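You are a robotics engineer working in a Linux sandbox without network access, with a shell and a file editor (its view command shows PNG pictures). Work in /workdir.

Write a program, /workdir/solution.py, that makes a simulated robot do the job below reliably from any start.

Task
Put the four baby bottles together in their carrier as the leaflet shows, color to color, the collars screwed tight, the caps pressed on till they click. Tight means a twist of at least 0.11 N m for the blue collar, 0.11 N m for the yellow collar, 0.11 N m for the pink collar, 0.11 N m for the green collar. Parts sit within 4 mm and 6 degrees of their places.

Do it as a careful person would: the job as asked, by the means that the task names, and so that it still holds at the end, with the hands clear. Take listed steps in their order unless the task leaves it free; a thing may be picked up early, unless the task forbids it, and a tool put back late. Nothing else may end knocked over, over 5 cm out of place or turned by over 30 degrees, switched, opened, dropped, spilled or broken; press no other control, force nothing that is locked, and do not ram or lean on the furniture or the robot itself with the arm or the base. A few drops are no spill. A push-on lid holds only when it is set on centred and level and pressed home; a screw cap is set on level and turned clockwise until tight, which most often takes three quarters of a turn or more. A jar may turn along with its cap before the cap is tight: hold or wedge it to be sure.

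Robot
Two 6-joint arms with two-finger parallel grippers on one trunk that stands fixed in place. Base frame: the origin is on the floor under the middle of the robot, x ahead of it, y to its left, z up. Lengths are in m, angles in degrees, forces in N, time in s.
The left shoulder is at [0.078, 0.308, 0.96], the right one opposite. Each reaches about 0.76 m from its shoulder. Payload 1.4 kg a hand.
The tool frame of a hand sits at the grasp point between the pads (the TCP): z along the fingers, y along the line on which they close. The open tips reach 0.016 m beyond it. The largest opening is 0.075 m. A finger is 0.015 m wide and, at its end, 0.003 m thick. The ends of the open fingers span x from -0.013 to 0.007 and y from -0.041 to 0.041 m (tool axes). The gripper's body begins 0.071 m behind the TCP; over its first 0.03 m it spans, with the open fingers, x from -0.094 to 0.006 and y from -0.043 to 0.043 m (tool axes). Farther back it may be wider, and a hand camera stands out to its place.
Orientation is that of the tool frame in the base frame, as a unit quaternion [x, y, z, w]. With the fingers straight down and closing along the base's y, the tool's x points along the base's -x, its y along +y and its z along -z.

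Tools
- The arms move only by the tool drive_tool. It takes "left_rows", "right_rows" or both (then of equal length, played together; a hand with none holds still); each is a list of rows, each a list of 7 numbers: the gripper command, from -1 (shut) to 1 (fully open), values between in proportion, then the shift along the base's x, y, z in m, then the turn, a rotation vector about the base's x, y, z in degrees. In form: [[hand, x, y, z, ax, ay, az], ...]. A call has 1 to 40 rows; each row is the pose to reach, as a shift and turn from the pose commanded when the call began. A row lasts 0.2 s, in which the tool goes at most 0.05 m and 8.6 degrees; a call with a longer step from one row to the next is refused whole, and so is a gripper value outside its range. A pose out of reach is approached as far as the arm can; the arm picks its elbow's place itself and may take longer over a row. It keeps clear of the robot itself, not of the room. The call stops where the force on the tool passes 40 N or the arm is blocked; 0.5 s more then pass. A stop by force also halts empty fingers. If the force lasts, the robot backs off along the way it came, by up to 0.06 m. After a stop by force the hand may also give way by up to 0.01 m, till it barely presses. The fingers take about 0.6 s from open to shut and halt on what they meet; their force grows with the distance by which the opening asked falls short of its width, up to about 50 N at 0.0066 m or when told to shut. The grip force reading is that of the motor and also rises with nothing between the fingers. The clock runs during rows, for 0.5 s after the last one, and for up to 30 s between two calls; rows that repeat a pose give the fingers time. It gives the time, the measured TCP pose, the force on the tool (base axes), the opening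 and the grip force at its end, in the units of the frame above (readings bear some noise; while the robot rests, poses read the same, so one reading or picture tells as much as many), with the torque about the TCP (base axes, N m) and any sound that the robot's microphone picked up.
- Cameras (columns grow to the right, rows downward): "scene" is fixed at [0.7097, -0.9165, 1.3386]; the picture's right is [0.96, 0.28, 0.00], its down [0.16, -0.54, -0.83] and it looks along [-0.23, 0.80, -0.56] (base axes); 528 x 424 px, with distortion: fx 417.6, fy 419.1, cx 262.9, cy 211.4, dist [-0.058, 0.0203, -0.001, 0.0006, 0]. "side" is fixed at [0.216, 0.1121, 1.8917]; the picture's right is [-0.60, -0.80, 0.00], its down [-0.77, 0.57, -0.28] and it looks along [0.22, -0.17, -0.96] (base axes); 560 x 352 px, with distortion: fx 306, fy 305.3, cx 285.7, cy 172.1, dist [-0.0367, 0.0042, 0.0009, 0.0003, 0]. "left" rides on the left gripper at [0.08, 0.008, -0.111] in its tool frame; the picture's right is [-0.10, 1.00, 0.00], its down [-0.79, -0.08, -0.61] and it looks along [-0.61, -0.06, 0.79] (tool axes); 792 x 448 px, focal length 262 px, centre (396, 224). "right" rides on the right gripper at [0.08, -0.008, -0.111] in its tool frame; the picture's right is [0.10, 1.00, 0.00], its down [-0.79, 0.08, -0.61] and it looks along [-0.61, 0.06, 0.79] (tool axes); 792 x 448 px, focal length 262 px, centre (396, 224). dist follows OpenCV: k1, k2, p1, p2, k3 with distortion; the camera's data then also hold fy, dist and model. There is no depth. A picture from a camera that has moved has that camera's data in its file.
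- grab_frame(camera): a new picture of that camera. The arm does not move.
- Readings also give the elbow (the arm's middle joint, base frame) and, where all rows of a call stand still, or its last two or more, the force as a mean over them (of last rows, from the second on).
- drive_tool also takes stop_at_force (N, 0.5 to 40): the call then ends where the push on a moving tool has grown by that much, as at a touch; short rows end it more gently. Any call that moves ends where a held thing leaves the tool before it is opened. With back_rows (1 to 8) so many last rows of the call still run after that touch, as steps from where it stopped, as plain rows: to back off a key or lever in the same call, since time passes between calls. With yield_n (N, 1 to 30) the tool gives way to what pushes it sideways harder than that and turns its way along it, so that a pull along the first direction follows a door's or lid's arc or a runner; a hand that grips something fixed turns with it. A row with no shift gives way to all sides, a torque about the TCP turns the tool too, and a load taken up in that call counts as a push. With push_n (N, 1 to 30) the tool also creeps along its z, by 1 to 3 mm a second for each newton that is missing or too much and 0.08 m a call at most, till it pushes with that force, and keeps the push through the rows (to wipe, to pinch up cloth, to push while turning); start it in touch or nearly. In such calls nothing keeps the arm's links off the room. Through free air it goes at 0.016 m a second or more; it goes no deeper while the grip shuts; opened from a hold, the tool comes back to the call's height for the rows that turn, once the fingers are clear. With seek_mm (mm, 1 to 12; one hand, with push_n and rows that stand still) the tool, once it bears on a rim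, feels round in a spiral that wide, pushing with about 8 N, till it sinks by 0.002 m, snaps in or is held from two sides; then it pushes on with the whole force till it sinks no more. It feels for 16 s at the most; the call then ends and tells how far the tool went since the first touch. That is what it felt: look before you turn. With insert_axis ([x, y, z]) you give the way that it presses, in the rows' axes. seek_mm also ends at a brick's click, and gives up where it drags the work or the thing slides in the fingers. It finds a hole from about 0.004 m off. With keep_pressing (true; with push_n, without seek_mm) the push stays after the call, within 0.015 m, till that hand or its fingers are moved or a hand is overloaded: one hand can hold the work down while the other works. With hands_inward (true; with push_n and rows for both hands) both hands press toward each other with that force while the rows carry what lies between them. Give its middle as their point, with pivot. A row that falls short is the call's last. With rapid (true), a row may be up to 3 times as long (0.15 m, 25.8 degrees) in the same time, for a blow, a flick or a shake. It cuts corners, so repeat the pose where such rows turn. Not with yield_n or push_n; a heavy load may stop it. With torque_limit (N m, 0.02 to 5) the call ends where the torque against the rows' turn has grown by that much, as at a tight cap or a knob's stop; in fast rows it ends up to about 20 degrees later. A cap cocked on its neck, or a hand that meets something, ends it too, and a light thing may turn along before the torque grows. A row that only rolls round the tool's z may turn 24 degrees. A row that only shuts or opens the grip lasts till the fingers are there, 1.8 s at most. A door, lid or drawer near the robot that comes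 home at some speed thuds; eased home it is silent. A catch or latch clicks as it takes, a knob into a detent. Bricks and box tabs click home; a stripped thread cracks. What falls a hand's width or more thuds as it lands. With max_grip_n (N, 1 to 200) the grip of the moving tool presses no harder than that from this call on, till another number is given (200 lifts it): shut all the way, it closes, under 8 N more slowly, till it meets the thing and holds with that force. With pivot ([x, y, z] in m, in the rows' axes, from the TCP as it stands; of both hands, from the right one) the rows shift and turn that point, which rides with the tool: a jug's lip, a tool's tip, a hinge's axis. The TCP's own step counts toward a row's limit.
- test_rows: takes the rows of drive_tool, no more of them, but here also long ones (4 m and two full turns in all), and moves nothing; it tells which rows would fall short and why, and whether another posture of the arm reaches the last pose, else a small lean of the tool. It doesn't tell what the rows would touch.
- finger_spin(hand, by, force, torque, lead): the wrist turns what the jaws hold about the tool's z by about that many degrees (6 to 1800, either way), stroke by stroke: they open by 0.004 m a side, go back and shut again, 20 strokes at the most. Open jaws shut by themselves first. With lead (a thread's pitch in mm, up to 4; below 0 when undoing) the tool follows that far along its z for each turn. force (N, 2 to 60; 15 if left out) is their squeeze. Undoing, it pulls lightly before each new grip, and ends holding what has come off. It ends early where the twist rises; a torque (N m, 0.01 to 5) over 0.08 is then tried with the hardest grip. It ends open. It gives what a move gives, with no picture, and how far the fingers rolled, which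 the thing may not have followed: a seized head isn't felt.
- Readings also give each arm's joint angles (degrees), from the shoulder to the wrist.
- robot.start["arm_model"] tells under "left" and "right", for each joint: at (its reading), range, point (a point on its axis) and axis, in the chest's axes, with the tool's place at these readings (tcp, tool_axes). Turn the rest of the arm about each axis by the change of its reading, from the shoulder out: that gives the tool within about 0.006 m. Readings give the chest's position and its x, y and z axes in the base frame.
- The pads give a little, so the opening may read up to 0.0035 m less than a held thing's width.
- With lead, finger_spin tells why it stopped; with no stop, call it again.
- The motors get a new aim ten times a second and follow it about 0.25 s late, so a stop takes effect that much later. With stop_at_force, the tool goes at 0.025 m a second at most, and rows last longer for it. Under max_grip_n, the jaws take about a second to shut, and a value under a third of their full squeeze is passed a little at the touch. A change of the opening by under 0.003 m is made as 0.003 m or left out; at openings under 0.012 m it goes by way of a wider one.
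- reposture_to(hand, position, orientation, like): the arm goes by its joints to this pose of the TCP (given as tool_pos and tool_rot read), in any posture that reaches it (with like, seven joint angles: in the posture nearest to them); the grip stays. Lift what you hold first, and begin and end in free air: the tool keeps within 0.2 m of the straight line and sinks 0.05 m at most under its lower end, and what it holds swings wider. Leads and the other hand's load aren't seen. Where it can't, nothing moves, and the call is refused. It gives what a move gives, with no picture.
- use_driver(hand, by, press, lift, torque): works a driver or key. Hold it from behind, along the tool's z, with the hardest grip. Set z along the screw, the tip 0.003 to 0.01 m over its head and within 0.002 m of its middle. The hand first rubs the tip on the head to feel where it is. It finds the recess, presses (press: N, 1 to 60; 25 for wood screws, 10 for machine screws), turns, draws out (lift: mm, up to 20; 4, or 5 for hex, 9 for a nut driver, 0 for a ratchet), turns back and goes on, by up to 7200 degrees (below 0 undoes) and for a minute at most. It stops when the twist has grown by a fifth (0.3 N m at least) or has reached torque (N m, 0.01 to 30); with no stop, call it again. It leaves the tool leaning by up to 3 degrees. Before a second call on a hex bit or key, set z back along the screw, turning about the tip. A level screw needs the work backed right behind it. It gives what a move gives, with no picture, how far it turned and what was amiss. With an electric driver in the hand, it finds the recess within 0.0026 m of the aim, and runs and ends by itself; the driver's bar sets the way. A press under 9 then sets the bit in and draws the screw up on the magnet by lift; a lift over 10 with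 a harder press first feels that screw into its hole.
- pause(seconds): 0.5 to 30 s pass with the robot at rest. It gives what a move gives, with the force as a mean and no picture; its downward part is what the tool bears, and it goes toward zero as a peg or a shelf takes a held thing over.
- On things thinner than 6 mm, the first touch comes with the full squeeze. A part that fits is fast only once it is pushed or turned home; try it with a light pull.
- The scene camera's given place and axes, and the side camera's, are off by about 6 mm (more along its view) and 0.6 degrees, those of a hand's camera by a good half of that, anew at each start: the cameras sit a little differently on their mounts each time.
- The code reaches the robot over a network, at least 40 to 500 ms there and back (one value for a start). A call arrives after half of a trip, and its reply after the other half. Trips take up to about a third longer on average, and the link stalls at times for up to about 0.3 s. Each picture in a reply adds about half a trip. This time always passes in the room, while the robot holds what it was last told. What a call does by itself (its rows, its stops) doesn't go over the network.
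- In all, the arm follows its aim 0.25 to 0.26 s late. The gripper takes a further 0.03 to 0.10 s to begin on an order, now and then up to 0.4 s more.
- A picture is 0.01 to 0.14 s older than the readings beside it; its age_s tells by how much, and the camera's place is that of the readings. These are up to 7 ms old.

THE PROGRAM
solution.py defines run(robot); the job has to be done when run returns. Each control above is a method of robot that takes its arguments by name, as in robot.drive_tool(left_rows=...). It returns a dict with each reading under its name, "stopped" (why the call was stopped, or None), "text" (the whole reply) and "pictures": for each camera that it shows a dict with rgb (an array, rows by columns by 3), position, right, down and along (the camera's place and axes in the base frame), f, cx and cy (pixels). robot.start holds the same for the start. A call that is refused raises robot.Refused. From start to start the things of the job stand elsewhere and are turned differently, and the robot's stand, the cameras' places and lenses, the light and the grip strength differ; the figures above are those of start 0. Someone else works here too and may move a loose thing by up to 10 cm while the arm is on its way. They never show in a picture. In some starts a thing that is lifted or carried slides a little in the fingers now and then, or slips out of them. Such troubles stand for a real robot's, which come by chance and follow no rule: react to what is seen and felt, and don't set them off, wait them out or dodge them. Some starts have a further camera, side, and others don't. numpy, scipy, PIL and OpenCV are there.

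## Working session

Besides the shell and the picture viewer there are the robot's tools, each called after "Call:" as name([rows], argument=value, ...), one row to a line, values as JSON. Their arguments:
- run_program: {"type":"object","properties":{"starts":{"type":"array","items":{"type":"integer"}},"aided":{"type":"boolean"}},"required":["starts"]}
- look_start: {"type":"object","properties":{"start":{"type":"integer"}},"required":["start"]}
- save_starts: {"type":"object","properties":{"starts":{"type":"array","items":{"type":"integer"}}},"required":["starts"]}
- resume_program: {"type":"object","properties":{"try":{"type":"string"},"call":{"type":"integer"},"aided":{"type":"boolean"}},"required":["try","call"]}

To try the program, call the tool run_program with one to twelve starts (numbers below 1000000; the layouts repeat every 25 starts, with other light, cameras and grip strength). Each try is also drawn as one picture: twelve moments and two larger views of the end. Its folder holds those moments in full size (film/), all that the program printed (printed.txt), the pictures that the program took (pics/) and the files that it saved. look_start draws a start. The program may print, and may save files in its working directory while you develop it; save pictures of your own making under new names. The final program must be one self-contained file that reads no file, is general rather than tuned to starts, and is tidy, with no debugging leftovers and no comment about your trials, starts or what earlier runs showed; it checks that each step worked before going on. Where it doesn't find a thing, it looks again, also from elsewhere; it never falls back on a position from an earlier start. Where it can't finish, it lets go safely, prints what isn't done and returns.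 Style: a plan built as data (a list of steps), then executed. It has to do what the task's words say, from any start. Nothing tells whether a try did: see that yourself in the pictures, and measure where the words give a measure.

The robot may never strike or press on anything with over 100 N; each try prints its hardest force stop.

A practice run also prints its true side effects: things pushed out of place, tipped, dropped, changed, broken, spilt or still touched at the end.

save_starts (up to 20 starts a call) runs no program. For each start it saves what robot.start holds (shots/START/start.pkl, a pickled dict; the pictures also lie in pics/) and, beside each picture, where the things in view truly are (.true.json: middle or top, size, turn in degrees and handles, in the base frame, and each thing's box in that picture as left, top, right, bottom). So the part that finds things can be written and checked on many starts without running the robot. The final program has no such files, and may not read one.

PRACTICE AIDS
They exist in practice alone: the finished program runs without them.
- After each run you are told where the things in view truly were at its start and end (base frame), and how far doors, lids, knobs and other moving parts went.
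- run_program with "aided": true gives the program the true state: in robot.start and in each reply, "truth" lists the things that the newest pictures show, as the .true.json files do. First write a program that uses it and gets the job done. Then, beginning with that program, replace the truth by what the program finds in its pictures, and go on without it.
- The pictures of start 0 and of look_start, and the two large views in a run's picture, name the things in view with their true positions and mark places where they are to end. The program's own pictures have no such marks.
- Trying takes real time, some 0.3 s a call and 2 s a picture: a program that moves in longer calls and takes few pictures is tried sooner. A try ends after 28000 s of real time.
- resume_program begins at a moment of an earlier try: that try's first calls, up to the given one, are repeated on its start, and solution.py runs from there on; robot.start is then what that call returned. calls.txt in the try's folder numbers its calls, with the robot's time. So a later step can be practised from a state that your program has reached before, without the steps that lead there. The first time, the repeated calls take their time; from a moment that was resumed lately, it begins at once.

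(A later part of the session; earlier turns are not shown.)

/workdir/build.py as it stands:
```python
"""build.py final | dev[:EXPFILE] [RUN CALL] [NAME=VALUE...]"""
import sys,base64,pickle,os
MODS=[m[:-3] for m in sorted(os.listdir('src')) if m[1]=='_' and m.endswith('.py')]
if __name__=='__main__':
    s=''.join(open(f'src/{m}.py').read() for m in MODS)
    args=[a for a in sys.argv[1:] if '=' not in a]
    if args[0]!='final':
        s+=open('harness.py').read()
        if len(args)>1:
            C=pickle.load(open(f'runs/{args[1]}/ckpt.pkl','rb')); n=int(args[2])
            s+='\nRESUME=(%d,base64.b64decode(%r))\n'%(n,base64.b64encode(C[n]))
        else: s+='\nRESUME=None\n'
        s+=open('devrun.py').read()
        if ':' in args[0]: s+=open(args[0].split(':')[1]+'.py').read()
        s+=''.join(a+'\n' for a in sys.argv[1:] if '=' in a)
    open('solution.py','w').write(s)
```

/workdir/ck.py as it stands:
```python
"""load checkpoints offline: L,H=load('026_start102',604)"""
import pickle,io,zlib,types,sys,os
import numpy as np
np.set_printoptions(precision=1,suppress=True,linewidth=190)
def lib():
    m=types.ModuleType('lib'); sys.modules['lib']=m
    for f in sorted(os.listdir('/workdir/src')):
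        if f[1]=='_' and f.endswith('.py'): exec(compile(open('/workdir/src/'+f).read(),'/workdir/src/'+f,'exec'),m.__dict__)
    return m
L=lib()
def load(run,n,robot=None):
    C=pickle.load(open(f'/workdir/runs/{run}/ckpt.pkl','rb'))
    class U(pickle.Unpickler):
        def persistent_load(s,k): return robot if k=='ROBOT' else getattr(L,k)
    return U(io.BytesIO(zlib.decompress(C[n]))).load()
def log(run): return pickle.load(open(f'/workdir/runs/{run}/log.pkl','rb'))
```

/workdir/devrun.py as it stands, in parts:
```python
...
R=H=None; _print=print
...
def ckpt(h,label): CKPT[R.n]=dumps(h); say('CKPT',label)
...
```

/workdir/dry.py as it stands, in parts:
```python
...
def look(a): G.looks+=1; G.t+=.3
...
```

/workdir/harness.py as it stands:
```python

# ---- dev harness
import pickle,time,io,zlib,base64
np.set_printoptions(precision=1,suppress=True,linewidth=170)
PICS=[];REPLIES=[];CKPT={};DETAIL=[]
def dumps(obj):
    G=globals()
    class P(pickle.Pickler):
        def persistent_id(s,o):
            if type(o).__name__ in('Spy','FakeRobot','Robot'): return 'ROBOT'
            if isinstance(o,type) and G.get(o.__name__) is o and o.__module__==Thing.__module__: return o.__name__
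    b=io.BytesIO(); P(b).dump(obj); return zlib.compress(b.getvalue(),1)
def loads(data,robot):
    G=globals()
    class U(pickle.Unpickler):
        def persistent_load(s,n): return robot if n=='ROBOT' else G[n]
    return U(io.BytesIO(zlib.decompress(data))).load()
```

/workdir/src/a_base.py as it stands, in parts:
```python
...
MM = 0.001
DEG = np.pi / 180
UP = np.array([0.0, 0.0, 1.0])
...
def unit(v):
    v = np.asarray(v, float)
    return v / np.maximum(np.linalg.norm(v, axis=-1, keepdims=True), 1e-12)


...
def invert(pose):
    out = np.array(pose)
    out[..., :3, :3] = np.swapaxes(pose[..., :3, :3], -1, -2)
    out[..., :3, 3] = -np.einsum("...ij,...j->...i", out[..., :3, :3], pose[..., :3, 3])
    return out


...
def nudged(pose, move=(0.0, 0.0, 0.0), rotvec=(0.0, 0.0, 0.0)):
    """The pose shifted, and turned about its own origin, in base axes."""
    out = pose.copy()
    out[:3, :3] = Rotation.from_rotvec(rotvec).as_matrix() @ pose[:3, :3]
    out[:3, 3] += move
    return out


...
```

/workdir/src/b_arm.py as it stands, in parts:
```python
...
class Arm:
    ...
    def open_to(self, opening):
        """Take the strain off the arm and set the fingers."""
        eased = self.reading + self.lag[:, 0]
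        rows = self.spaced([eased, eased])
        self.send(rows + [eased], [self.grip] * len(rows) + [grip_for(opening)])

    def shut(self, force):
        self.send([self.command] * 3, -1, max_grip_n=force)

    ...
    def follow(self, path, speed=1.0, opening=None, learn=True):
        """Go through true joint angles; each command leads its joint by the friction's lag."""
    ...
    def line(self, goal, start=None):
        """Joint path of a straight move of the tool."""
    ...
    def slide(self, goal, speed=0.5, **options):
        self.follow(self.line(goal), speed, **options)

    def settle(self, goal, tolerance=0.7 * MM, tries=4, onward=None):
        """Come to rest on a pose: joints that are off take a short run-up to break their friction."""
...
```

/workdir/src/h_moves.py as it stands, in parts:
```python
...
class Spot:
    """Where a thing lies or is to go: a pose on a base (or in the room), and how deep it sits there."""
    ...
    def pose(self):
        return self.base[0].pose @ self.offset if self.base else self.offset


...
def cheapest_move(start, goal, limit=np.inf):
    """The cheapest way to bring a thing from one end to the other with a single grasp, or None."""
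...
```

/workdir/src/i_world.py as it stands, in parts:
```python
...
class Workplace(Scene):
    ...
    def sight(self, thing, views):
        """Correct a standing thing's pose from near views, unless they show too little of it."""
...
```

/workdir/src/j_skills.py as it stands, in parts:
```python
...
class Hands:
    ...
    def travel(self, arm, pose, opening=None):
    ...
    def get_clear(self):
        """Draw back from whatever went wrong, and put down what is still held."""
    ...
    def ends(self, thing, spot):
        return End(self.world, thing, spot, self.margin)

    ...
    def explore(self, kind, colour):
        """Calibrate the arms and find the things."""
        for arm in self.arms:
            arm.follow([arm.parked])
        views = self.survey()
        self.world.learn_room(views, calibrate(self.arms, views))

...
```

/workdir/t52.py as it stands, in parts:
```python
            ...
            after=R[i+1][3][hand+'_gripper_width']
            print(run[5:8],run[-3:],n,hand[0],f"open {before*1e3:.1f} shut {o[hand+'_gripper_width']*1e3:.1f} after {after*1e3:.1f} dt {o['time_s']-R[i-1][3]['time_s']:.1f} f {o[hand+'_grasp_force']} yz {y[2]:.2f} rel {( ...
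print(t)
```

```bash
cd /workdir; export OMP_NUM_THREADS=1; sed -i "s/t\['turn'\]/t['yaw']/" t52.py; python t52.py | sort -k8 -n | cut -c1-200 | sed 's/bottle nipple//' | awk '{print}' | head -150
```

```text
029 123 598 r open 45.1 shut 0.0 after 11.8 dt 3.8 f 24.5 yz -0.05 rel 169 tilt 110  F [-0.1, 2.2, 13.6]
029 124 446 r open 44.1 shut 0.0 after 0.0 dt 4.0 f 28.4 yz 0.02 rel 138 tilt 1  F [-1.4, -1.6, -0.2]
{'name': '', 'centre': [0.705, -0.352, 0.761], 'size': [0.035, 0.035, 0.042], 'yaw': 81.0, 'tilt': 0, 'foot_top_z': [0.74, 0.782]}
028 118 444 r open 27.7 shut 10.5 after 10.5 dt 2.8 f 7.3 yz -0.00 rel 131 tilt 0  F [-1.4, -0.1, 1.1]
029 144 449 r open 26.6 shut 11.4 after 11.4 dt 2.2 f 3.8 yz 0.01 rel 164 tilt 0  F [-1.9, 0.0, 1.0]
028 114 566 r open 43.7 shut 14.4 after 14.8 dt 2.8 f 15.8 yz -0.26 rel 149 tilt 18  F [-5.8, -0.3, 1.4]
029 123 330 r open 43.4 shut 14.6 after 26.6 dt 3.0 f 7.3 yz -0.02 rel 84 tilt 16  F [-4.0, -1.6, 1.1]
029 122 434 r open 43.9 shut 15.0 after 26.9 dt 2.9 f 7.0 yz -0.04 rel 174 tilt 24  F [2.0, 0.2, 1.5]
029 123 397 r open 44.5 shut 15.1 after 27.2 dt 3.0 f 6.3 yz -0.06 rel 92 tilt 109  F [-3.2, 0.5, 1.2]
029 139 366 r open 44.7 shut 15.1 after 27.3 dt 3.0 f 7.2 yz -0.26 rel 152 tilt 18  F [-2.1, 0.2, 0.8]
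029 126 386 r open 45.0 shut 15.2 after 27.2 dt 3.8 f 7.0 yz 0.19 rel 47 tilt 21  F [-0.4, -0.4, 0.8]
029 139 498 r open 45.0 shut 15.3 after 27.3 dt 3.2 f 5.7 yz -0.07 rel 89 tilt 20  F [1.3, -0.2, 2.0]
029 123 464 r open 35.8 shut 15.4 after 27.4 dt 2.4 f 6.4 yz -0.05 rel 91 tilt 109  F [3.4, -0.5, -0.7]
029 126 321 r open 43.2 shut 15.4 after 27.4 dt 3.2 f 5.9 yz 0.17 rel 65 tilt 21  F [-2.7, 0.6, 1.5]
029 126 451 r open 45.0 shut 15.4 after 27.4 dt 3.3 f 5.5 yz 0.02 rel 88 tilt 91  F [0.3, 0.0, 2.7]
029 126 591 l open 45.0 shut 15.6 after 27.6 dt 3.2 f 5.9 yz -0.01 rel 90 tilt 109  F [0.3, -0.8, 0.0]
029 126 656 l open 45.0 shut 15.6 after 27.6 dt 3.2 f 5.9 yz -0.04 rel 89 tilt 109  F [-0.1, 0.6, 0.7]
029 139 432 r open 43.9 shut 15.6 after 27.6 dt 3.0 f 5.9 yz 0.05 rel 103 tilt 20  F [-2.4, 0.7, 1.3]
029 139 564 r open 45.0 shut 15.6 after 27.6 dt 3.2 f 5.9 yz -0.10 rel 120 tilt 20  F [1.3, 0.6, 2.2]
029 139 633 r open 45.0 shut 16.1 after 28.1 dt 3.2 f 4.9 yz 0.04 rel 103 tilt 20  F [2.5, -0.1, 0.4]
029 131 307 r open 43.5 shut 16.2 after 28.1 dt 2.6 f 9.5 yz 0.05 rel 59 tilt 21  F [1.9, 0.8, 3.1]
029 131 372 r open 45.1 shut 17.5 after 29.7 dt 3.7 f 6.1 yz 0.10 rel 41 tilt 20  F [-0.7, 0.2, 1.4]
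029 123 531 r open 36.1 shut 19.6 after 31.6 dt 2.4 f 7.4 yz -0.05 rel 91 tilt 109  F [-1.7, 1.5, 0.7]
029 126 517 r open 45.0 shut 20.4 after 20.4 dt 2.9 f 6.9 yz -0.34 rel 89 tilt 91  F [-0.4, 0.4, 1.5]
029 126 522 r open 20.4 shut 20.4 after 20.4 dt 2.2 f 6.6 yz 0.05 rel 76 tilt 1  F [0.8, 1.2, -0.1]
029 126 298 r open 43.2 shut 20.8 after 26.4 dt 2.8 f 5.2 yz 0.03 rel 150 tilt 26  F [0.5, 0.8, 1.5]
028 115 301 r open 44.1 shut 21.5 after 21.5 dt 3.4 f 5.8 yz 0.11 rel 64 tilt 30  F [5.0, 0.8, -0.7]
029 131 623 r open 44.3 shut 21.6 after 34.6 dt 3.0 f 4.1 yz -0.17 rel 8 tilt 21  F [-5.8, -1.4, 1.4]
029 123 293 r open 43.7 shut 25.8 after 25.8 dt 2.4 f 7.0 yz -0.05 rel 104 tilt 0  F [-0.2, 0.2, -0.3]
028 114 354 r open 43.7 shut 26.2 after 26.2 dt 3.2 f 7.1 yz -0.02 rel 119 tilt 0  F [-0.4, 0.1, 1.1]
028 114 381 r open 26.2 shut 26.2 after 26.2 dt 1.5 f 6.5 yz 0.02 rel 120 tilt 0  F [-2.0, -2.5, -0.9]
026 111 359 r open 43.8 shut 26.4 after 26.4 dt 2.6 f 9.7 yz 0.01 rel 177 tilt 0  F [2.3, 0.8, 1.9]
028 113 333 r open 43.6 shut 26.4 after 26.4 dt 2.4 f 9.7 yz 0.08 rel 58 tilt 0  F [0.6, -1.3, 1.9]
028 113 351 r open 43.4 shut 26.4 after 26.4 dt 2.5 f 8.6 yz 0.09 rel 90 tilt 0  F [0.6, 0.3, 1.4]
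028 119 277 r open 43.2 shut 26.4 after 26.4 dt 2.5 f 6.1 yz -0.00 rel 58 tilt 0  F [0.5, -0.4, -0.4]
029 126 280 r open 43.8 shut 26.4 after 26.4 dt 2.4 f 8.6 yz 0.03 rel 84 tilt 0  F [0.9, 1.0, 2.3]
029 128 470 r open 43.4 shut 26.4 after 26.4 dt 2.6 f 5.3 yz 0.02 rel 54 tilt 0  F [0.6, 0.5, -0.4]
029 137 417 l open 43.6 shut 26.4 after 26.4 dt 2.5 f 8.2 yz 0.05 rel 49 tilt 0  F [0.6, 0.4, 1.8]
029 144 266 r open 44.7 shut 26.4 after 26.4 dt 2.9 f 5.8 yz -0.01 rel 58 tilt 0  F [-1.7, 0.7, 0.7]
029 144 364 r open 45.3 shut 26.4 after 26.4 dt 2.6 f 6.0 yz -0.00 rel 177 tilt 0  F [3.4, 0.2, 0.4]
028 115 351 l open 26.5 shut 26.5 after 26.5 dt 1.6 f 6.9 yz -0.04 rel 82 tilt 2  F [-0.7, 0.8, -0.1]
028 117 440 r open 43.5 shut 26.5 after 26.5 dt 2.5 f 10.4 yz 0.00 rel 22 tilt 0  F [-1.0, -0.2, 1.6]
028 118 384 r open 42.9 shut 26.5 after 26.5 dt 2.4 f 6.7 yz -0.04 rel 63 tilt 0  F [-2.0, 0.9, 0.0]
029 128 451 r open 43.8 shut 26.5 after 26.5 dt 2.8 f 7.1 yz 0.05 rel 116 tilt 0  F [-3.4, -1.8, 1.7]
029 130 281 l open 43.9 shut 26.5 after 26.5 dt 3.0 f 6.6 yz 0.03 rel 55 tilt 0  F [0.6, -1.9, 0.4]
029 130 318 r open 43.9 shut 26.5 after 26.5 dt 2.5 f 7.8 yz -0.00 rel 148 tilt 0  F [-0.6, -0.9, 1.3]
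029 131 438 r open 45.1 shut 26.5 after 26.5 dt 2.7 f 6.2 yz 0.01 rel 27 tilt 0  F [-0.2, -0.7, 1.6]
029 131 473 r open 44.0 shut 26.5 after 26.5 dt 3.4 f 9.0 yz 0.24 rel 58 tilt 17  F [-2.7, 2.4, 3.2]
029 139 347 r open 43.7 shut 26.5 after 26.5 dt 2.4 f 5.5 yz -0.01 rel 120 tilt 0  F [-1.1, -1.2, 2.6]
026 102 313 l open 43.6 shut 26.6 after 26.6 dt 3.1 f 6.2 yz -0.00 rel 64 tilt 0  F [-1.8, 1.8, 0.8]
026 102 337 r open 42.8 shut 26.6 after 26.6 dt 2.7 f 6.0 yz -0.02 rel 22 tilt 0  F [0.6, -0.8, 1.6]
026 102 381 r open 45.0 shut 26.6 after 26.6 dt 2.9 f 6.8 yz -0.01 rel 83 tilt 0  F [-5.6, -1.7, -0.6]
026 111 342 r open 44.9 shut 26.6 after 26.6 dt 2.5 f 4.3 yz 0.01 rel 92 tilt 0  F [0.9, -1.0, 2.8]
026 111 378 r open 43.3 shut 26.6 after 26.6 dt 2.4 f 7.6 yz 0.02 rel 81 tilt 0  F [-2.3, -0.6, 0.1]
028 112 303 r open 43.9 shut 26.6 after 26.6 dt 2.4 f 4.8 yz 0.04 rel 27 tilt 0  F [-1.0, -1.5, 1.9]
028 113 317 r open 43.8 shut 26.6 after 26.6 dt 2.5 f 10.9 yz 0.06 rel 31 tilt 0  F [-0.9, 0.0, 0.6]
028 114 318 r open 43.3 shut 26.6 after 26.6 dt 3.1 f 6.8 yz 0.01 rel 145 tilt 0  F [-0.3, 0.2, 1.3]
028 114 549 r open 44.1 shut 26.6 after 26.6 dt 2.7 f 9.7 yz 0.01 rel 126 tilt 0  F [0.0, -0.3, 0.3]
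028 114 639 r open 42.2 shut 26.6 after 26.6 dt 2.9 f 7.4 yz 0.02 rel 144 tilt 0  F [1.4, 1.4, 0.4]
028 114 666 r open 26.6 shut 26.6 after 26.6 dt 1.5 f 5.9 yz -0.01 rel 148 tilt 1  F [-5.1, -0.2, -0.9]
028 120 300 r open 43.8 shut 26.6 after 26.6 dt 2.4 f 4.6 yz -0.02 rel 92 tilt 0  F [-0.5, 0.1, 1.1]
029 123 274 r open 44.2 shut 26.6 after 26.6 dt 2.9 f 7.4 yz -0.00 rel 6 tilt 0  F [0.1, 0.0, -1.2]
029 123 311 r open 43.7 shut 26.6 after 26.6 dt 2.4 f 4.7 yz -0.05 rel 150 tilt 0  F [0.5, 0.8, -0.1]
029 144 284 r open 43.3 shut 26.6 after 26.6 dt 2.4 f 7.5 yz -0.03 rel 170 tilt 0  F [-0.5, 0.3, 1.0]
028 117 386 l open 44.8 shut 26.7 after 26.7 dt 2.5 f 5.0 yz 0.01 rel 35 tilt 0  F [0.3, -1.1, 0.1]
028 117 404 r open 43.2 shut 26.7 after 26.7 dt 2.4 f 6.7 yz 0.01 rel 36 tilt 0  F [-2.6, -0.5, 1.0]
028 117 423 r open 44.0 shut 26.7 after 26.7 dt 2.5 f 9.9 yz -0.02 rel 39 tilt 0  F [1.2, -0.1, 0.0]
028 119 295 r open 43.3 shut 26.7 after 26.7 dt 2.6 f 5.7 yz -0.02 rel 171 tilt 0  F [-1.9, -0.3, 1.9]
029 124 312 r open 44.1 shut 26.7 after 26.7 dt 2.7 f 8.3 yz 0.01 rel 174 tilt 0  F [2.2, -0.5, 0.6]
029 124 413 r open 43.8 shut 26.7 after 26.7 dt 2.4 f 4.4 yz 0.01 rel 125 tilt 0  F [-0.4, -0.9, 2.4]
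029 125 401 r open 44.0 shut 26.7 after 26.7 dt 2.3 f 9.0 yz 0.01 rel 12 tilt 0  F [-1.0, -0.3, 1.9]
029 131 455 r open 43.5 shut 26.7 after 27.0 dt 2.6 f 10.4 yz 0.07 rel 40 tilt 21  F [-0.9, -0.2, 1.5]
029 137 399 l open 44.9 shut 26.7 after 26.7 dt 2.7 f 7.0 yz 0.02 rel 80 tilt 0  F [0.9, -0.5, 2.3]
029 137 455 r open 43.9 shut 26.7 after 26.7 dt 2.5 f 10.3 yz 0.04 rel 8 tilt 0  F [-0.6, -1.6, 0.8]
028 112 267 l open 45.0 shut 26.8 after 26.8 dt 2.4 f 4.5 yz 0.02 rel 79 tilt 0  F [1.3, -3.0, 2.8]
028 112 286 r open 44.5 shut 26.8 after 26.8 dt 2.4 f 7.5 yz 0.04 rel 18 tilt 0  F [-1.1, -1.8, 1.3]
028 113 301 r open 43.6 shut 26.8 after 26.8 dt 3.0 f 6.6 yz 0.06 rel 50 tilt 0  F [-1.1, 1.1, 1.2]
029 126 262 r open 44.2 shut 26.8 after 26.8 dt 2.4 f 9.0 yz 0.02 rel 161 tilt 0  F [0.3, 1.0, 1.9]
029 139 311 r open 43.4 shut 26.8 after 26.8 dt 2.2 f 6.8 yz 0.02 rel 22 tilt 0  F [-0.1, -0.4, 0.6]
029 139 329 r open 43.7 shut 26.8 after 26.8 dt 2.2 f 5.7 yz 0.01 rel 143 tilt 0  F [-0.5, 0.3, 2.3]
028 115 263 r open 44.9 shut 26.9 after 26.9 dt 2.8 f 4.7 yz 0.06 rel 132 tilt 0  F [0.8, -0.4, 0.7]
028 115 282 r open 44.1 shut 26.9 after 26.9 dt 3.3 f 6.9 yz 0.03 rel 51 tilt 0  F [4.4, -1.2, -0.5]
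028 115 423 l open 43.7 shut 26.9 after 26.9 dt 4.0 f 5.7 yz -0.01 rel 115 tilt 0  F [-1.6, 0.7, 0.0]
028 118 408 r open 43.3 shut 26.9 after 26.9 dt 2.4 f 7.0 yz -0.05 rel 80 tilt 0  F [-1.4, -0.7, 0.0]
028 118 425 r open 44.1 shut 26.9 after 26.9 dt 2.6 f 8.9 yz -0.02 rel 41 tilt 0  F [0.0, 1.0, 1.8]
028 119 314 r open 43.7 shut 26.9 after 26.9 dt 2.4 f 6.0 yz -0.01 rel 166 tilt 0  F [1.5, 0.0, -0.3]
028 120 282 r open 43.2 shut 26.9 after 26.9 dt 2.7 f 9.0 yz 0.00 rel 72 tilt 0  F [0.2, -0.9, 0.8]
028 120 318 r open 43.5 shut 26.9 after 26.9 dt 2.2 f 8.9 yz -0.02 rel 106 tilt 0  F [-1.7, -0.9, 1.1]
029 122 378 r open 44.5 shut 26.9 after 26.9 dt 2.4 f 4.3 yz 0.02 rel 2 tilt 0  F [-1.4, -0.4, 1.9]
029 122 396 r open 43.9 shut 26.9 after 26.9 dt 2.3 f 6.6 yz 0.01 rel 14 tilt 0  F [-0.1, 0.2, 0.2]
029 122 415 r open 43.9 shut 26.9 after 26.9 dt 2.2 f 6.2 yz 0.00 rel 166 tilt 0  F [3.6, -2.2, 0.4]
029 122 567 r open 44.5 shut 26.9 after 26.9 dt 2.4 f 6.5 yz 0.12 rel 3 tilt 109  F [0.3, 0.1, 2.9]
029 128 412 r open 43.4 shut 26.9 after 26.9 dt 2.7 f 4.1 yz 0.04 rel 50 tilt 0  F [-0.3, 0.6, 1.9]
029 130 263 l open 43.5 shut 26.9 after 26.9 dt 2.5 f 5.8 yz 0.02 rel 157 tilt 0  F [0.1, -0.1, 2.0]
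029 130 299 l open 43.5 shut 26.9 after 26.9 dt 2.5 f 5.9 yz 0.03 rel 39 tilt 0  F [1.2, 0.7, 1.5]
026 102 356 r open 43.9 shut 27.0 after 27.0 dt 2.7 f 5.8 yz -0.01 rel 71 tilt 0  F [-0.5, 0.1, 0.0]
028 112 321 l open 43.9 shut 27.0 after 27.0 dt 2.1 f 7.8 yz 0.04 rel 67 tilt 0  F [-1.0, 1.4, 1.2]
028 114 336 r open 43.3 shut 27.0 after 27.0 dt 2.6 f 6.8 yz 0.02 rel 20 tilt 0  F [-0.6, 0.3, 1.5]
028 114 451 r open 44.8 shut 27.0 after 27.0 dt 2.7 f 5.6 yz 0.01 rel 129 tilt 0  F [-0.9, -1.4, 3.2]
028 114 478 r open 27.0 shut 27.0 after 27.0 dt 1.4 f 5.4 yz 0.01 rel 128 tilt 0  F [-4.6, -1.5, -0.8]
028 114 736 r open 42.2 shut 27.0 after 27.0 dt 2.5 f 5.2 yz 0.02 rel 137 tilt 0  F [1.8, 0.6, 3.1]
028 114 763 r open 27.0 shut 27.0 after 27.0 dt 1.5 f 5.1 yz 0.01 rel 137 tilt 1  F [-0.4, -0.7, -2.2]
029 124 396 r open 44.7 shut 27.0 after 27.0 dt 2.7 f 6.2 yz 0.04 rel 169 tilt 0  F [1.8, -1.2, 0.3]
029 124 433 r open 43.8 shut 27.0 after 27.0 dt 2.7 f 5.4 yz 0.05 rel 138 tilt 0  F [-0.6, 0.2, 2.6]
029 125 348 r open 43.5 shut 27.0 after 27.0 dt 2.4 f 6.2 yz -0.01 rel 38 tilt 0  F [0.5, 0.4, 1.3]
029 125 366 r open 44.0 shut 27.0 after 27.0 dt 2.2 f 5.2 yz -0.01 rel 108 tilt 0  F [-1.3, 1.1, 2.1]
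029 125 383 r open 44.0 shut 27.0 after 27.0 dt 2.4 f 7.7 yz -0.01 rel 18 tilt 0  F [-2.0, 0.7, 2.7]
029 128 431 r open 43.9 shut 27.0 after 27.0 dt 2.7 f 6.0 yz 0.05 rel 14 tilt 0  F [-1.2, -0.3, 0.6]
029 135 412 l open 44.8 shut 27.0 after 27.0 dt 2.6 f 6.6 yz 0.04 rel 79 tilt 0  F [0.7, 0.1, 1.6]
029 135 433 r open 44.8 shut 27.0 after 27.0 dt 2.4 f 4.7 yz -0.04 rel 139 tilt 0  F [1.1, 0.2, 3.4]
029 135 518 r open 44.8 shut 27.0 after 27.0 dt 2.3 f 5.6 yz -0.04 rel 137 tilt 0  F [-4.5, -2.1, 2.2]
029 135 602 r open 43.7 shut 27.0 after 27.0 dt 2.8 f 6.2 yz -0.02 rel 9 tilt 0  F [3.3, -0.3, 1.6]
026 111 395 r open 43.8 shut 27.1 after 27.1 dt 2.4 f 4.0 yz 0.02 rel 13 tilt 0  F [-1.7, 0.1, 1.5]
029 137 437 r open 44.2 shut 27.1 after 27.1 dt 3.0 f 6.3 yz 0.03 rel 16 tilt 0  F [-2.1, -0.9, 2.2]
028 120 264 l open 43.8 shut 27.2 after 27.2 dt 2.4 f 4.7 yz -0.01 rel 136 tilt 0  F [0.5, -2.5, 2.0]
028 115 321 l open 44.9 shut 31.2 after 31.6 dt 3.2 f 6.8 yz -0.25 rel 81 tilt 30  F [1.2, -2.8, 0.1]
028 115 346 l open 31.2 shut 31.2 after 31.2 dt 1.5 f 6.3 yz -0.03 rel 86 tilt 2  F [-0.3, 0.2, -1.6]
029 135 340 l open 44.1 shut 32.7 after 32.7 dt 2.4 f 7.2 yz -0.01 rel 148 tilt 0  F [2.1, -2.8, 0.6]
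029 135 343 l open 32.7 shut 32.7 after 32.7 dt 2.1 f 7.2 yz -0.01 rel 148 tilt 11  F [-0.9, 2.0, -2.0]
029 131 557 r open 43.7 shut 34.6 after 46.7 dt 2.2 f 6.6 yz -0.10 rel 36 tilt 22  F [4.4, 0.8, 0.3]
029 122 312 r open 43.2 shut 34.7 after 46.6 dt 1.7 f 7.7 yz 0.01 rel 19 tilt 0  F [-2.5, 0.3, 0.5]
029 124 330 r open 43.5 shut 34.8 after 46.8 dt 2.1 f 6.7 yz 0.01 rel 164 tilt 0  F [0.0, -0.1, 1.3]
029 131 491 r open 43.5 shut 34.8 after 46.7 dt 2.5 f 5.9 yz -0.05 rel 49 tilt 23  F [2.5, 0.2, 0.3]
029 144 383 r open 43.3 shut 34.8 after 46.6 dt 1.8 f 6.3 yz 0.03 rel 171 tilt 0  F [2.8, -0.8, -0.3]
029 135 537 r open 44.1 shut 35.0 after 46.7 dt 1.9 f 6.8 yz -0.04 rel 140 tilt 0  F [-2.8, 1.4, 0.9]
029 135 451 r open 44.1 shut 35.3 after 47.5 dt 1.7 f 7.9 yz -0.02 rel 160 tilt 0  F [3.0, 0.5, 1.2]
029 122 501 r open 44.5 shut 35.7 after 47.6 dt 1.8 f 5.2 yz 0.14 rel 3 tilt 109  F [-2.4, 2.1, 2.1]
```

```bash
cd /workdir; ls exp*.py; cat exp7.py 2>/dev/null | head -40; cat src/e_fit.py
```

```text
exp1.py
exp10.py
exp11.py
exp12.py
exp2.py
exp3.py
exp4.py
exp5.py
exp6.py
exp7.py
exp8.py
exp9.py
exp_common.py
K=np.array([80,80,80,10,10,10.])
def thrust(a,q,F):
    p,ax=joint_lines(a.root,q); t=forward(a.root,q)[...,:3,3]
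    return (np.cross(ax,t[...,None,:]-p)@-UP)*np.asarray(F)[...,None]
def play(a,poses,F,lead=True,grips=None):
    q=a.solve(np.array(poses))[0]; tau=thrust(a,q,np.broadcast_to(F,len(q)))
    st=np.clip(np.diff(q,axis=0,prepend=q[:1])/(.08*DEG),-1,1); st[0]=st[min(1,len(st)-1)]; st[-1]=st[max(-2,-len(st))]
    c=q-a.offset-gravity_sag(a.root,q)+a.lag[:,0]+st*a.lag[:,1]*lead+tau*(1/K+JOINT_FLEX)
    a.send(c,grips); y=a.reply; d=(a.command-a.reading-a.lag[:,0])*K
    p,ax=joint_lines(a.root,a.q); J=np.c_[np.cross(ax,a.pose[:3,3]-p),ax]; a.est=-np.linalg.solve(J,d-st[-1]*a.lag[:,1]*K)
def run(robot):
    r,A,S=setup(robot); Lf,a=A; th=a.load
    try:
        def see(l):
            y=a.reply; shot(a,l); T={t['name']:t for t in r.truth}; c=T['blue collar']; b=T['blue baby bottle']
            print(r.n,l,'%.1f'%(a.pose[2,3]*1e3),'yaw %.1f'%(np.arctan2(-a.pose[1,0],-a.pose[0,0])/DEG),'Fz',a.force[2],'Mz',y['right_moment'][2],'col',c['yaw'],c['foot_top_z'],c['tilt'],'bot',b['yaw'],b['foot_top_z'][0],'rel',(b['yaw']-c['yaw']+156)%360)
        P=a.pose; c=np.array([.362,-.021,0]); P0=tool_pose((.362,-.021,.8765),40)
        at=lambda ang,dz=0:shift(0,0,dz)@shift(*c)@turn(2,ang*DEG)@shift(*-c)@P0
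        ang=-112; dz=-.003
        for stroke in range(3):
            play(a,[at(x,dz-.002) for x in list(np.arange(ang+8,84,8))+[84,84]],0); ang=84; play(a,[at(ang,dz)],0,grips=-1); see('regrip'); play(a,[at(ang,dz)]*4,[7,14,20,20]); hi=0
            while ang>-100 and hi<4:
                play(a,[at(ang-k*7,dz) for k in(1,2,3,3)],20); ang-=21; see('turn'); hi+=a.reply['right_moment'][2]>.16
            dz-=.0015; play(a,[at(ang,dz)]*4,[13,6,0,0]); play(a,[at(ang,dz)],0,grips=.6); see('open'); checkpoint(r,S,'open')
            if hi>2: break
    finally: flush()


# ---------------------------------------------------------------- fitting shapes to edges

EDGE_COLOURS = np.array([[0.25, 0.4, 0.15], [0.9, -0.9, 0], [0.35, 0.35, -0.7]], np.float32)


def sample(image, pixels):
    """Interpolated values of a picture at pixels of shape (n, m, 2)."""
    return cv2.remap(image, pixels.astype(np.float32), None, cv2.INTER_LINEAR,
                     borderMode=cv2.BORDER_REPLICATE)


def blocked(thing, eye, points, margin):
    """Whether a thing lies between an eye and the points."""
    hidden = np.zeros(len(points), bool)
    back = invert(thing.pose)
    points = apply(back, points)
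    rays = unit(apply(back, eye) - points)
    to_middle = thing.shape.middle - points
    nearest = (to_middle * rays).sum(1)
    chord = (thing.shape.reach + 2 * MM) ** 2 - (to_middle ** 2).sum(1) + nearest ** 2
    chord = np.sqrt(np.maximum(chord, 0))
    near = np.flatnonzero((chord > 0) & (nearest + chord > 2 * MM))
    if len(near):
        first = np.maximum(nearest - chord, 2 * MM + 2 * max(margin, 0))[near]
        steps = first[:, None] + (nearest[near] + chord[near] - first)[:, None] * np.linspace(0, 1, 36) ** 1.4
        path = points[near, None] + rays[near, None] * steps[..., None]
        hidden[near] = thing.shape.distance(path).min(1) < margin
    return hidden


def in_sight(view, points, others=()):
    """Whether points lie in the picture, hidden neither by the hand nor by other things."""
    pixels = view.project(points)
    seen = (pixels > 4).all(1) & (pixels < 2 * view.centre - 4).all(1)
    seen[seen] = ~hand_hides(view, points[seen])
    for other in others:
        seen[seen] = ~blocked(other, view.eye, points[seen], 0.6 * MM)
    return seen


def in_the_way(view, thing, others):
    """The other things that may hide some of a thing."""
    ray = thing.middle - view.eye
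    found = []
    for other in others:
        if other is not thing and other.pose is not None and other.kind != "board":
            share = np.clip((other.middle - view.eye) @ ray / (ray @ ray), 0, 1)
            apart = np.linalg.norm(view.eye + share * ray - other.middle)
            if apart < other.shape.reach + share * thing.shape.reach:
                found.append(other)
    return found


def visible_contour(view, thing, others):
    """Points and directions (the thing's axes) of the edges that a view shows."""
    points, directions = thing.shape.contour(apply(invert(thing.pose), view.eye))
    world = apply(thing.pose, points)
    seen = in_sight(view, world, in_the_way(view, thing, others))
    seen[seen] = ~blocked(thing, view.eye, world[seen], -0.45 * MM)
    return points[seen], directions[seen]


def edge_offsets(view, pixels, normals, spread):
    """Distance along each normal to the likeliest edge, and that edge's contrast."""
    if "smooth" not in view.cache:
        view.cache["smooth"] = cv2.GaussianBlur(view.rgb, (0, 0), 0.6)
    half = int(2 * spread + 2.5)
    steps = np.arange(-half, half + 1)
    lines = pixels[:, None] + normals[:, None] * steps[:, None]
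    sideways = 1.3 * normals[:, None, ::-1] * [1, -1]
    colours = sum(sample(view.cache["smooth"], lines + k * sideways).astype(np.float32)
                  for k in (-1, 0, 1)) / 3
    contrast = np.linalg.norm((colours[:, 2:] - colours[:, :-2]) @ EDGE_COLOURS.T, axis=2)
    contrast /= colours.mean((1, 2))[:, None] + 25
    before, here, after = contrast[:, :-2], contrast[:, 1:-1], contrast[:, 2:]
    offsets = steps[2:-2] + 0.5 * (after - before) / np.maximum(2 * here - before - after, 1e-6)
    peaks = np.where((here >= before) & (here > after), here, 0)
    best = (np.sqrt(peaks) * np.exp(-0.5 * (offsets / spread) ** 2)).argmax(1)
    rows = np.arange(len(best))
    return offsets[rows, best].clip(-half, half), peaks[rows, best]


@dataclass
class Fit:
    """A fitted pose, the share of its edge points that the pictures bear out, and how many were in sight."""
    pose: np.ndarray
    support: float
    edges: int


def joint_contour(view, thing, riders, others):
    """The visible edges of a thing and of those that ride on it, in the thing's axes."""
    points, directions = [], []
    for member in [thing, *riders]:
        own, place = visible_contour(view, member, [thing, *riders, *others]), invert(thing.pose) @ member.pose
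        points.append(apply(place, own[0]))
        directions.append(own[1] @ place[:3, :3].T)
    return np.concatenate(points), np.concatenate(directions)


def fit_edges(thing, views, others, leeway, slack=3.0, rounds=8, riders=()):
    """Move a thing, with those that ride on it, until its edges lie on those in the pictures.

    leeway: how far its middle and its turn (base axes) may stray; slack: search range in pixels."""
    start, moved = thing.pose, Thing(thing.kind, thing.colour, thing.pose)
    others = [other for other in others if other is not thing and other not in riders]
    prior = np.linalg.inv(leeway) if np.ndim(leeway) == 2 else np.diag(np.asarray(leeway) ** -2.0)
    for k, spread in enumerate(np.geomspace(slack, 1.0, rounds)):
        if k % 3 == 0:
            carried = [replace(rider, pose=moved.pose @ invert(start) @ rider.pose) for rider in riders]
            contours = [joint_contour(view, moved, carried, others) for view in views]
        middle = moved.middle
        normal, backed, count = prior.copy(), 0.0, 0
        pull = -prior @ np.r_[middle - thing.middle, rotvec_of(moved.pose @ invert(start))]
        for view, (points, directions) in zip(views, contours):
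            if not len(points):
                continue
            points = apply(moved.pose, points)
            flat, slopes = pixel_sensitivity(view.pose, points)
            along = np.einsum("nij,nj->ni", slopes, directions @ moved.pose[:3, :3].T)
            across = unit(along)[:, ::-1] * [1, -1]
            offsets, contrast = edge_offsets(view, flat * view.focal + view.centre, across, spread)
            by_shift = np.einsum("ni,nij->nj", across, slopes) * view.focal
            rows = np.c_[by_shift, np.cross(points - middle, by_shift)]
            clear = contrast ** 2 / (contrast ** 2 + 0.06 ** 2)
            weight = clear / (1 + (offsets / (0.6 * spread)) ** 2)
            normal += (rows.T * weight) @ rows
            pull += rows.T @ (weight * offsets)
            backed += (clear * np.exp(-0.5 * (offsets / 0.8) ** 2)).sum()
            count += len(points)
        step = np.linalg.solve(normal, pull)
        moved.pose = shift(*(middle + step[:3])) @ pose_of((0, 0, 0), step[3:]) @ shift(*-middle) @ moved.pose
    return Fit(rigid(moved.pose), backed / max(count, 1), count)
```

```bash
cd /workdir; cat > exp13.py <<'E'
def EXPERIMENT(h):
    h.explore('',''); w=h.world; ckpt(h,'explored')
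    N=sorted([t for t in w.parts if t.kind=='nipple' and t.pose is not None],key=lambda t:-t.tilt)
    N=[t for t in N if t.tilt>5*DEG][:2]+[t for t in N if t.tilt<=5*DEG][-1:]
    for th in N:
        try:
            e=h.ends(th,Spot(th.pose)); m=cheapest_move(e,e)
            if not m: continue
            arm,stop=m.arm,m.stop
            h.travel(arm,stop.hover,stop.opening); hold=invert(stop.pose)@th.pose; w.sight(th,[arm.look()]); pose=th.pose@invert(hold)
            hover,near=nudged(pose,stop.lane),nudged(pose,.018*unit(stop.lane))
            arm.follow(arm.line(hover)+arm.line(near,hover),.45); arm.settle(near,1.5*MM,tries=1,onward=pose); arm.slide(pose,.15); arm.settle(pose,1*MM,tries=2)
            def ramp(fs,tag):
                s=''
                for f in fs: arm.shut(f); s+=f' {f}:{arm.opening*1e3:.1f}'
                arm.look(); _print(R.n,f'p{len(PICS)-1}',tag,s)
            _print('nipple tilt %.0f lean %.0f w%.0f'%(th.tilt/DEG,np.arctan2(m.grasp.pose[0,2],-m.grasp.pose[2,2])/DEG,m.grasp.width*1e3))
            ramp([2,2],'ground')
            arm.slide(hover,.4)
            ramp([2,3,4,5,6],'air'); ramp([8,10,14,20],'air'); ramp([6,4,3,2],'air')
            arm.slide(nudged(pose,1*MM*UP),.2)
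            ramp([2,4,6],'ground'); ramp([2],'ground')
            arm.open_to(stop.opening); arm.slide(hover,.4); arm.look()
        except Failed as t: _print('failed',t); h.get_clear()
E
python build.py dev:exp13
```

```text
(no output)
```

Call:
run_program(starts=[139,131,126], aided=true)

```text
start 139: the program ran to its end; ended at 163 s after 98 calls; force stops 0; side effects: none; picture: runs/030_start139/film.png
truly, at the start (base frame, m): bottle carrier middle [0.363, -0.094, 0.758], turned 3.0 degrees; blue baby bottle middle [0.22, 0.317, 0.808], turned 58.0 degrees; vent tube middle [0.303, 0.113, 0.756], turned -27.0 degrees; bottle nipple middle [0.245, -0.333, 0.77], turned 90.0 degrees; yellow baby bottle middle [0.431, 0.207, 0.808], turned -131.0 degrees; vent tube middle [0.354, 0.114, 0.756], turned 6.0 degrees; bottle nipple middle [0.31, -0.345, 0.77], turned -123.0 degrees; pink baby bottle middle [0.381, 0.317, 0.808], turned -12.0 degrees; vent tube middle [0.215, 0.24, 0.756], turned -85.0 degrees; bottle nipple middle [0.379, -0.32, 0.77], turned -61.0 degrees; green baby bottle middle [0.298, 0.238, 0.808], turned -102.0 degrees; vent tube middle [0.488, 0.136, 0.806], turned 89.0 degrees; bottle nipple middle [0.46, -0.279, 0.766], turned 75.0 degrees; blue collar middle [0.405, -0.415, 0.758], turned 90.0 degrees; blue bottle cap middle [0.325, -0.497, 0.774], turned 90.0 degrees; yellow collar middle [0.2, -0.416, 0.757], turned -45.0 degrees
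truly, at the end (base frame, m): bottle carrier middle [0.363, -0.094, 0.758], turned 3.0 degrees; blue baby bottle middle [0.22, 0.317, 0.808], turned 58.0 degrees; vent tube middle [0.303, 0.113, 0.756], turned -27.0 degrees; bottle nipple middle [0.245, -0.333, 0.77], turned 90.0 degrees; yellow baby bottle middle [0.431, 0.207, 0.808], turned -131.0 degrees; vent tube middle [0.354, 0.114, 0.756], turned 6.0 degrees; bottle nipple middle [0.31, -0.345, 0.77], turned -123.0 degrees; pink baby bottle middle [0.381, 0.317, 0.808], turned -12.0 degrees; vent tube middle [0.215, 0.24, 0.756], turned -85.0 degrees; bottle nipple middle [0.433, -0.358, 0.77], turned -61.0 degrees; green baby bottle middle [0.298, 0.238, 0.808], turned -102.0 degrees; vent tube middle [0.488, 0.136, 0.806], turned 89.0 degrees; bottle nipple middle [0.461, -0.28, 0.766], turned 82.0 degrees; blue collar middle [0.405, -0.415, 0.758], turned 90.0 degrees; blue bottle cap middle [0.325, -0.497, 0.774], turned 90.0 degrees; yellow collar middle [0.2, -0.416, 0.757], turned -45.0 degrees
nipple tilt 18 lean 0 w28
69 p29 ground  2:17.7 2:17.7
76 p30 air  2:17.7 3:17.7 4:17.7 5:14.3 6:14.3
81 p31 air  8:14.3 10:14.3 14:14.0 20:13.0
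86 p32 air  6:14.3 4:14.8 3:14.8 2:15.1
91 p33 ground  2:15.1 4:15.1 6:15.1
93 p34 ground  2:15.1
failed the beige nipple is not where it was
calls 98 t163 cpu 39

start 131: the program ran to its end; ended at 273 s after 169 calls; force stops 0; side effects: none; picture: runs/030_start131/film.png
truly, at the start (base frame, m): bottle carrier middle [0.508, -0.037, 0.758], turned -152.0 degrees; blue baby bottle middle [0.366, 0.464, 0.767], turned -1.0 degrees; vent tube middle [0.329, 0.236, 0.753], turned 98.0 degrees; bottle nipple middle [0.622, -0.503, 0.765], turned 165.0 degrees; yellow baby bottle middle [0.634, 0.23, 0.808], turned 97.0 degrees; vent tube middle [0.475, 0.141, 0.756], turned 142.0 degrees; bottle nipple middle [0.344, -0.25, 0.766], turned -167.0 degrees; pink baby bottle middle [0.487, 0.366, 0.808], turned 148.0 degrees; vent tube middle [0.553, 0.178, 0.759], turned 153.0 degrees; bottle nipple middle [0.539, -0.306, 0.77], turned 64.0 degrees; green baby bottle middle [0.505, 0.266, 0.808], turned 99.0 degrees; vent tube middle [0.45, 0.253, 0.761], turned -161.0 degrees; bottle nipple middle [0.68, -0.246, 0.766], turned 70.0 degrees; blue collar middle [0.555, -0.365, 0.758], turned 90.0 degrees; blue bottle cap middle [0.465, -0.481, 0.774], turned -5.0 degrees; yellow collar middle [0.37, -0.353, 0.758], turned -153.0 degrees
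truly, at the end (base frame, m): bottle carrier middle [0.508, -0.037, 0.758], turned -152.0 degrees; blue baby bottle middle [0.366, 0.464, 0.767], turned -1.0 degrees; vent tube middle [0.329, 0.236, 0.753], turned 98.0 degrees; bottle nipple middle [0.622, -0.503, 0.765], turned 165.0 degrees; yellow baby bottle middle [0.634, 0.23, 0.808], turned 97.0 degrees; vent tube middle [0.475, 0.141, 0.756], turned 142.0 degrees; bottle nipple middle [0.339, -0.251, 0.766], turned -164.0 degrees; pink baby bottle middle [0.487, 0.366, 0.808], turned 148.0 degrees; vent tube middle [0.553, 0.178, 0.759], turned 153.0 degrees; bottle nipple middle [0.537, -0.307, 0.77], turned 65.0 degrees; green baby bottle middle [0.505, 0.266, 0.808], turned 99.0 degrees; vent tube middle [0.45, 0.253, 0.761], turned -161.0 degrees; bottle nipple middle [0.678, -0.247, 0.766], turned 70.0 degrees; blue collar middle [0.555, -0.365, 0.758], turned 90.0 degrees; blue bottle cap middle [0.465, -0.481, 0.774], turned -5.0 degrees; yellow collar middle [0.37, -0.353, 0.758], turned -154.0 degrees
nipple tilt 22 lean 60 w28
70 p29 ground  2:26.5 2:26.5
77 p30 air  2:26.5 3:26.5 4:26.5 5:26.5 6:26.5
82 p31 air  8:26.5 10:26.2 14:26.2 20:25.9
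87 p32 air  6:26.2 4:26.2 3:26.2 2:26.5
92 p33 ground  2:26.5 4:26.5 6:26.5
94 p34 ground  2:26.5
nipple tilt 22 lean 0 w28
107 p37 ground  2:16.5 2:16.5
114 p38 air  2:16.5 3:16.5 4:16.5 5:16.5 6:16.5
119 p39 air  8:14.6 10:14.6 14:14.6 20:14.3
124 p40 air  6:14.9 4:14.9 3:15.1 2:15.4
129 p41 ground  2:15.4 4:15.4 6:15.4
131 p42 ground  2:15.4
nipple tilt 0 lean 7 w28
142 p45 ground  2:26.7 2:26.7
149 p46 air  2:26.7 3:26.7 4:26.7 5:26.7 6:26.7
154 p47 air  8:26.7 10:26.7 14:26.5 20:26.2
159 p48 air  6:26.7 4:26.7 3:26.7 2:26.7
164 p49 ground  2:26.7 4:26.7 6:26.7
166 p50 ground  2:26.7
calls 169 t273 cpu 39

start 126: the program ran to its end; ended at 249 s after 168 calls; force stops 0; side effects: none; picture: runs/030_start126/film.png
truly, at the start (base frame, m): bottle carrier middle [0.425, -0.024, 0.758], turned 171.0 degrees; blue baby bottle middle [0.284, 0.306, 0.808], turned 179.0 degrees; vent tube middle [0.216, 0.175, 0.752], turned 173.0 degrees; bottle nipple middle [0.245, -0.257, 0.766], turned -176.0 degrees; yellow baby bottle middle [0.661, 0.253, 0.767], turned -89.0 degrees; vent tube middle [0.419, 0.163, 0.756], turned 7.0 degrees; bottle nipple middle [0.361, -0.257, 0.77], turned -63.0 degrees; pink baby bottle middle [0.486, 0.478, 0.767], turned 176.0 degrees; vent tube middle [0.387, 0.388, 0.757], turned 15.0 degrees; bottle nipple middle [0.305, -0.275, 0.77], turned -175.0 degrees; green baby bottle middle [0.375, 0.265, 0.808], turned -65.0 degrees; vent tube middle [0.504, 0.207, 0.761], turned 9.0 degrees; bottle nipple middle [0.591, -0.267, 0.767], turned 116.0 degrees; blue collar middle [0.467, -0.276, 0.758], turned -102.0 degrees; blue bottle cap middle [0.339, -0.511, 0.765], turned 89.0 degrees; yellow collar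 middle [0.269, -0.399, 0.758], turned -97.0 degrees
truly, at the end (base frame, m): bottle carrier middle [0.425, -0.024, 0.758], turned 171.0 degrees; blue baby bottle middle [0.284, 0.306, 0.808], turned 179.0 degrees; vent tube middle [0.216, 0.175, 0.752], turned 173.0 degrees; bottle nipple middle [0.245, -0.258, 0.766], turned -176.0 degrees; yellow baby bottle middle [0.661, 0.253, 0.767], turned -89.0 degrees; vent tube middle [0.419, 0.163, 0.756], turned 7.0 degrees; bottle nipple middle [0.361, -0.257, 0.77], turned -63.0 degrees; pink baby bottle middle [0.486, 0.478, 0.767], turned 176.0 degrees; vent tube middle [0.387, 0.388, 0.757], turned 15.0 degrees; bottle nipple middle [0.305, -0.275, 0.77], turned -176.0 degrees; green baby bottle middle [0.375, 0.265, 0.808], turned -65.0 degrees; vent tube middle [0.504, 0.207, 0.761], turned 9.0 degrees; bottle nipple middle [0.59, -0.267, 0.767], turned 114.0 degrees; blue collar middle [0.467, -0.276, 0.758], turned -102.0 degrees; blue bottle cap middle [0.339, -0.511, 0.765], turned 89.0 degrees; yellow collar middle [0.269, -0.399, 0.758], turned -97.0 degrees
nipple tilt 26 lean 45 w28
70 p29 ground  2:15.4 2:15.4
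77 p30 air  2:26.4 3:26.4 4:26.4 5:26.4 6:26.4
82 p31 air  8:26.4 10:26.4 14:26.2 20:26.0
87 p32 air  6:26.4 4:26.4 3:26.4 2:26.4
92 p33 ground  2:26.4 4:26.4 6:26.4
94 p34 ground  2:26.4
nipple tilt 19 lean -30 w28
107 p37 ground  2:16.4 2:16.4
114 p38 air  2:16.4 3:16.4 4:16.4 5:16.4 6:16.4
119 p39 air  8:14.0 10:14.0 14:14.0 20:14.0
124 p40 air  6:14.4 4:14.6 3:15.0 2:15.2
129 p41 ground  2:15.2 4:15.2 6:15.2
131 p42 ground  2:15.2
nipple tilt 0 lean 0 w28
141 p45 ground  2:26.6 2:26.6
148 p46 air  2:26.6 3:26.6 4:26.6 5:26.6 6:26.6
153 p47 air  8:26.6 10:26.6 14:26.4 20:26.4
158 p48 air  6:26.4 4:26.4 3:26.4 2:26.6
163 p49 ground  2:26.6 4:26.6 6:26.6
165 p50 ground  2:26.6
calls 168 t248 cpu 40
```

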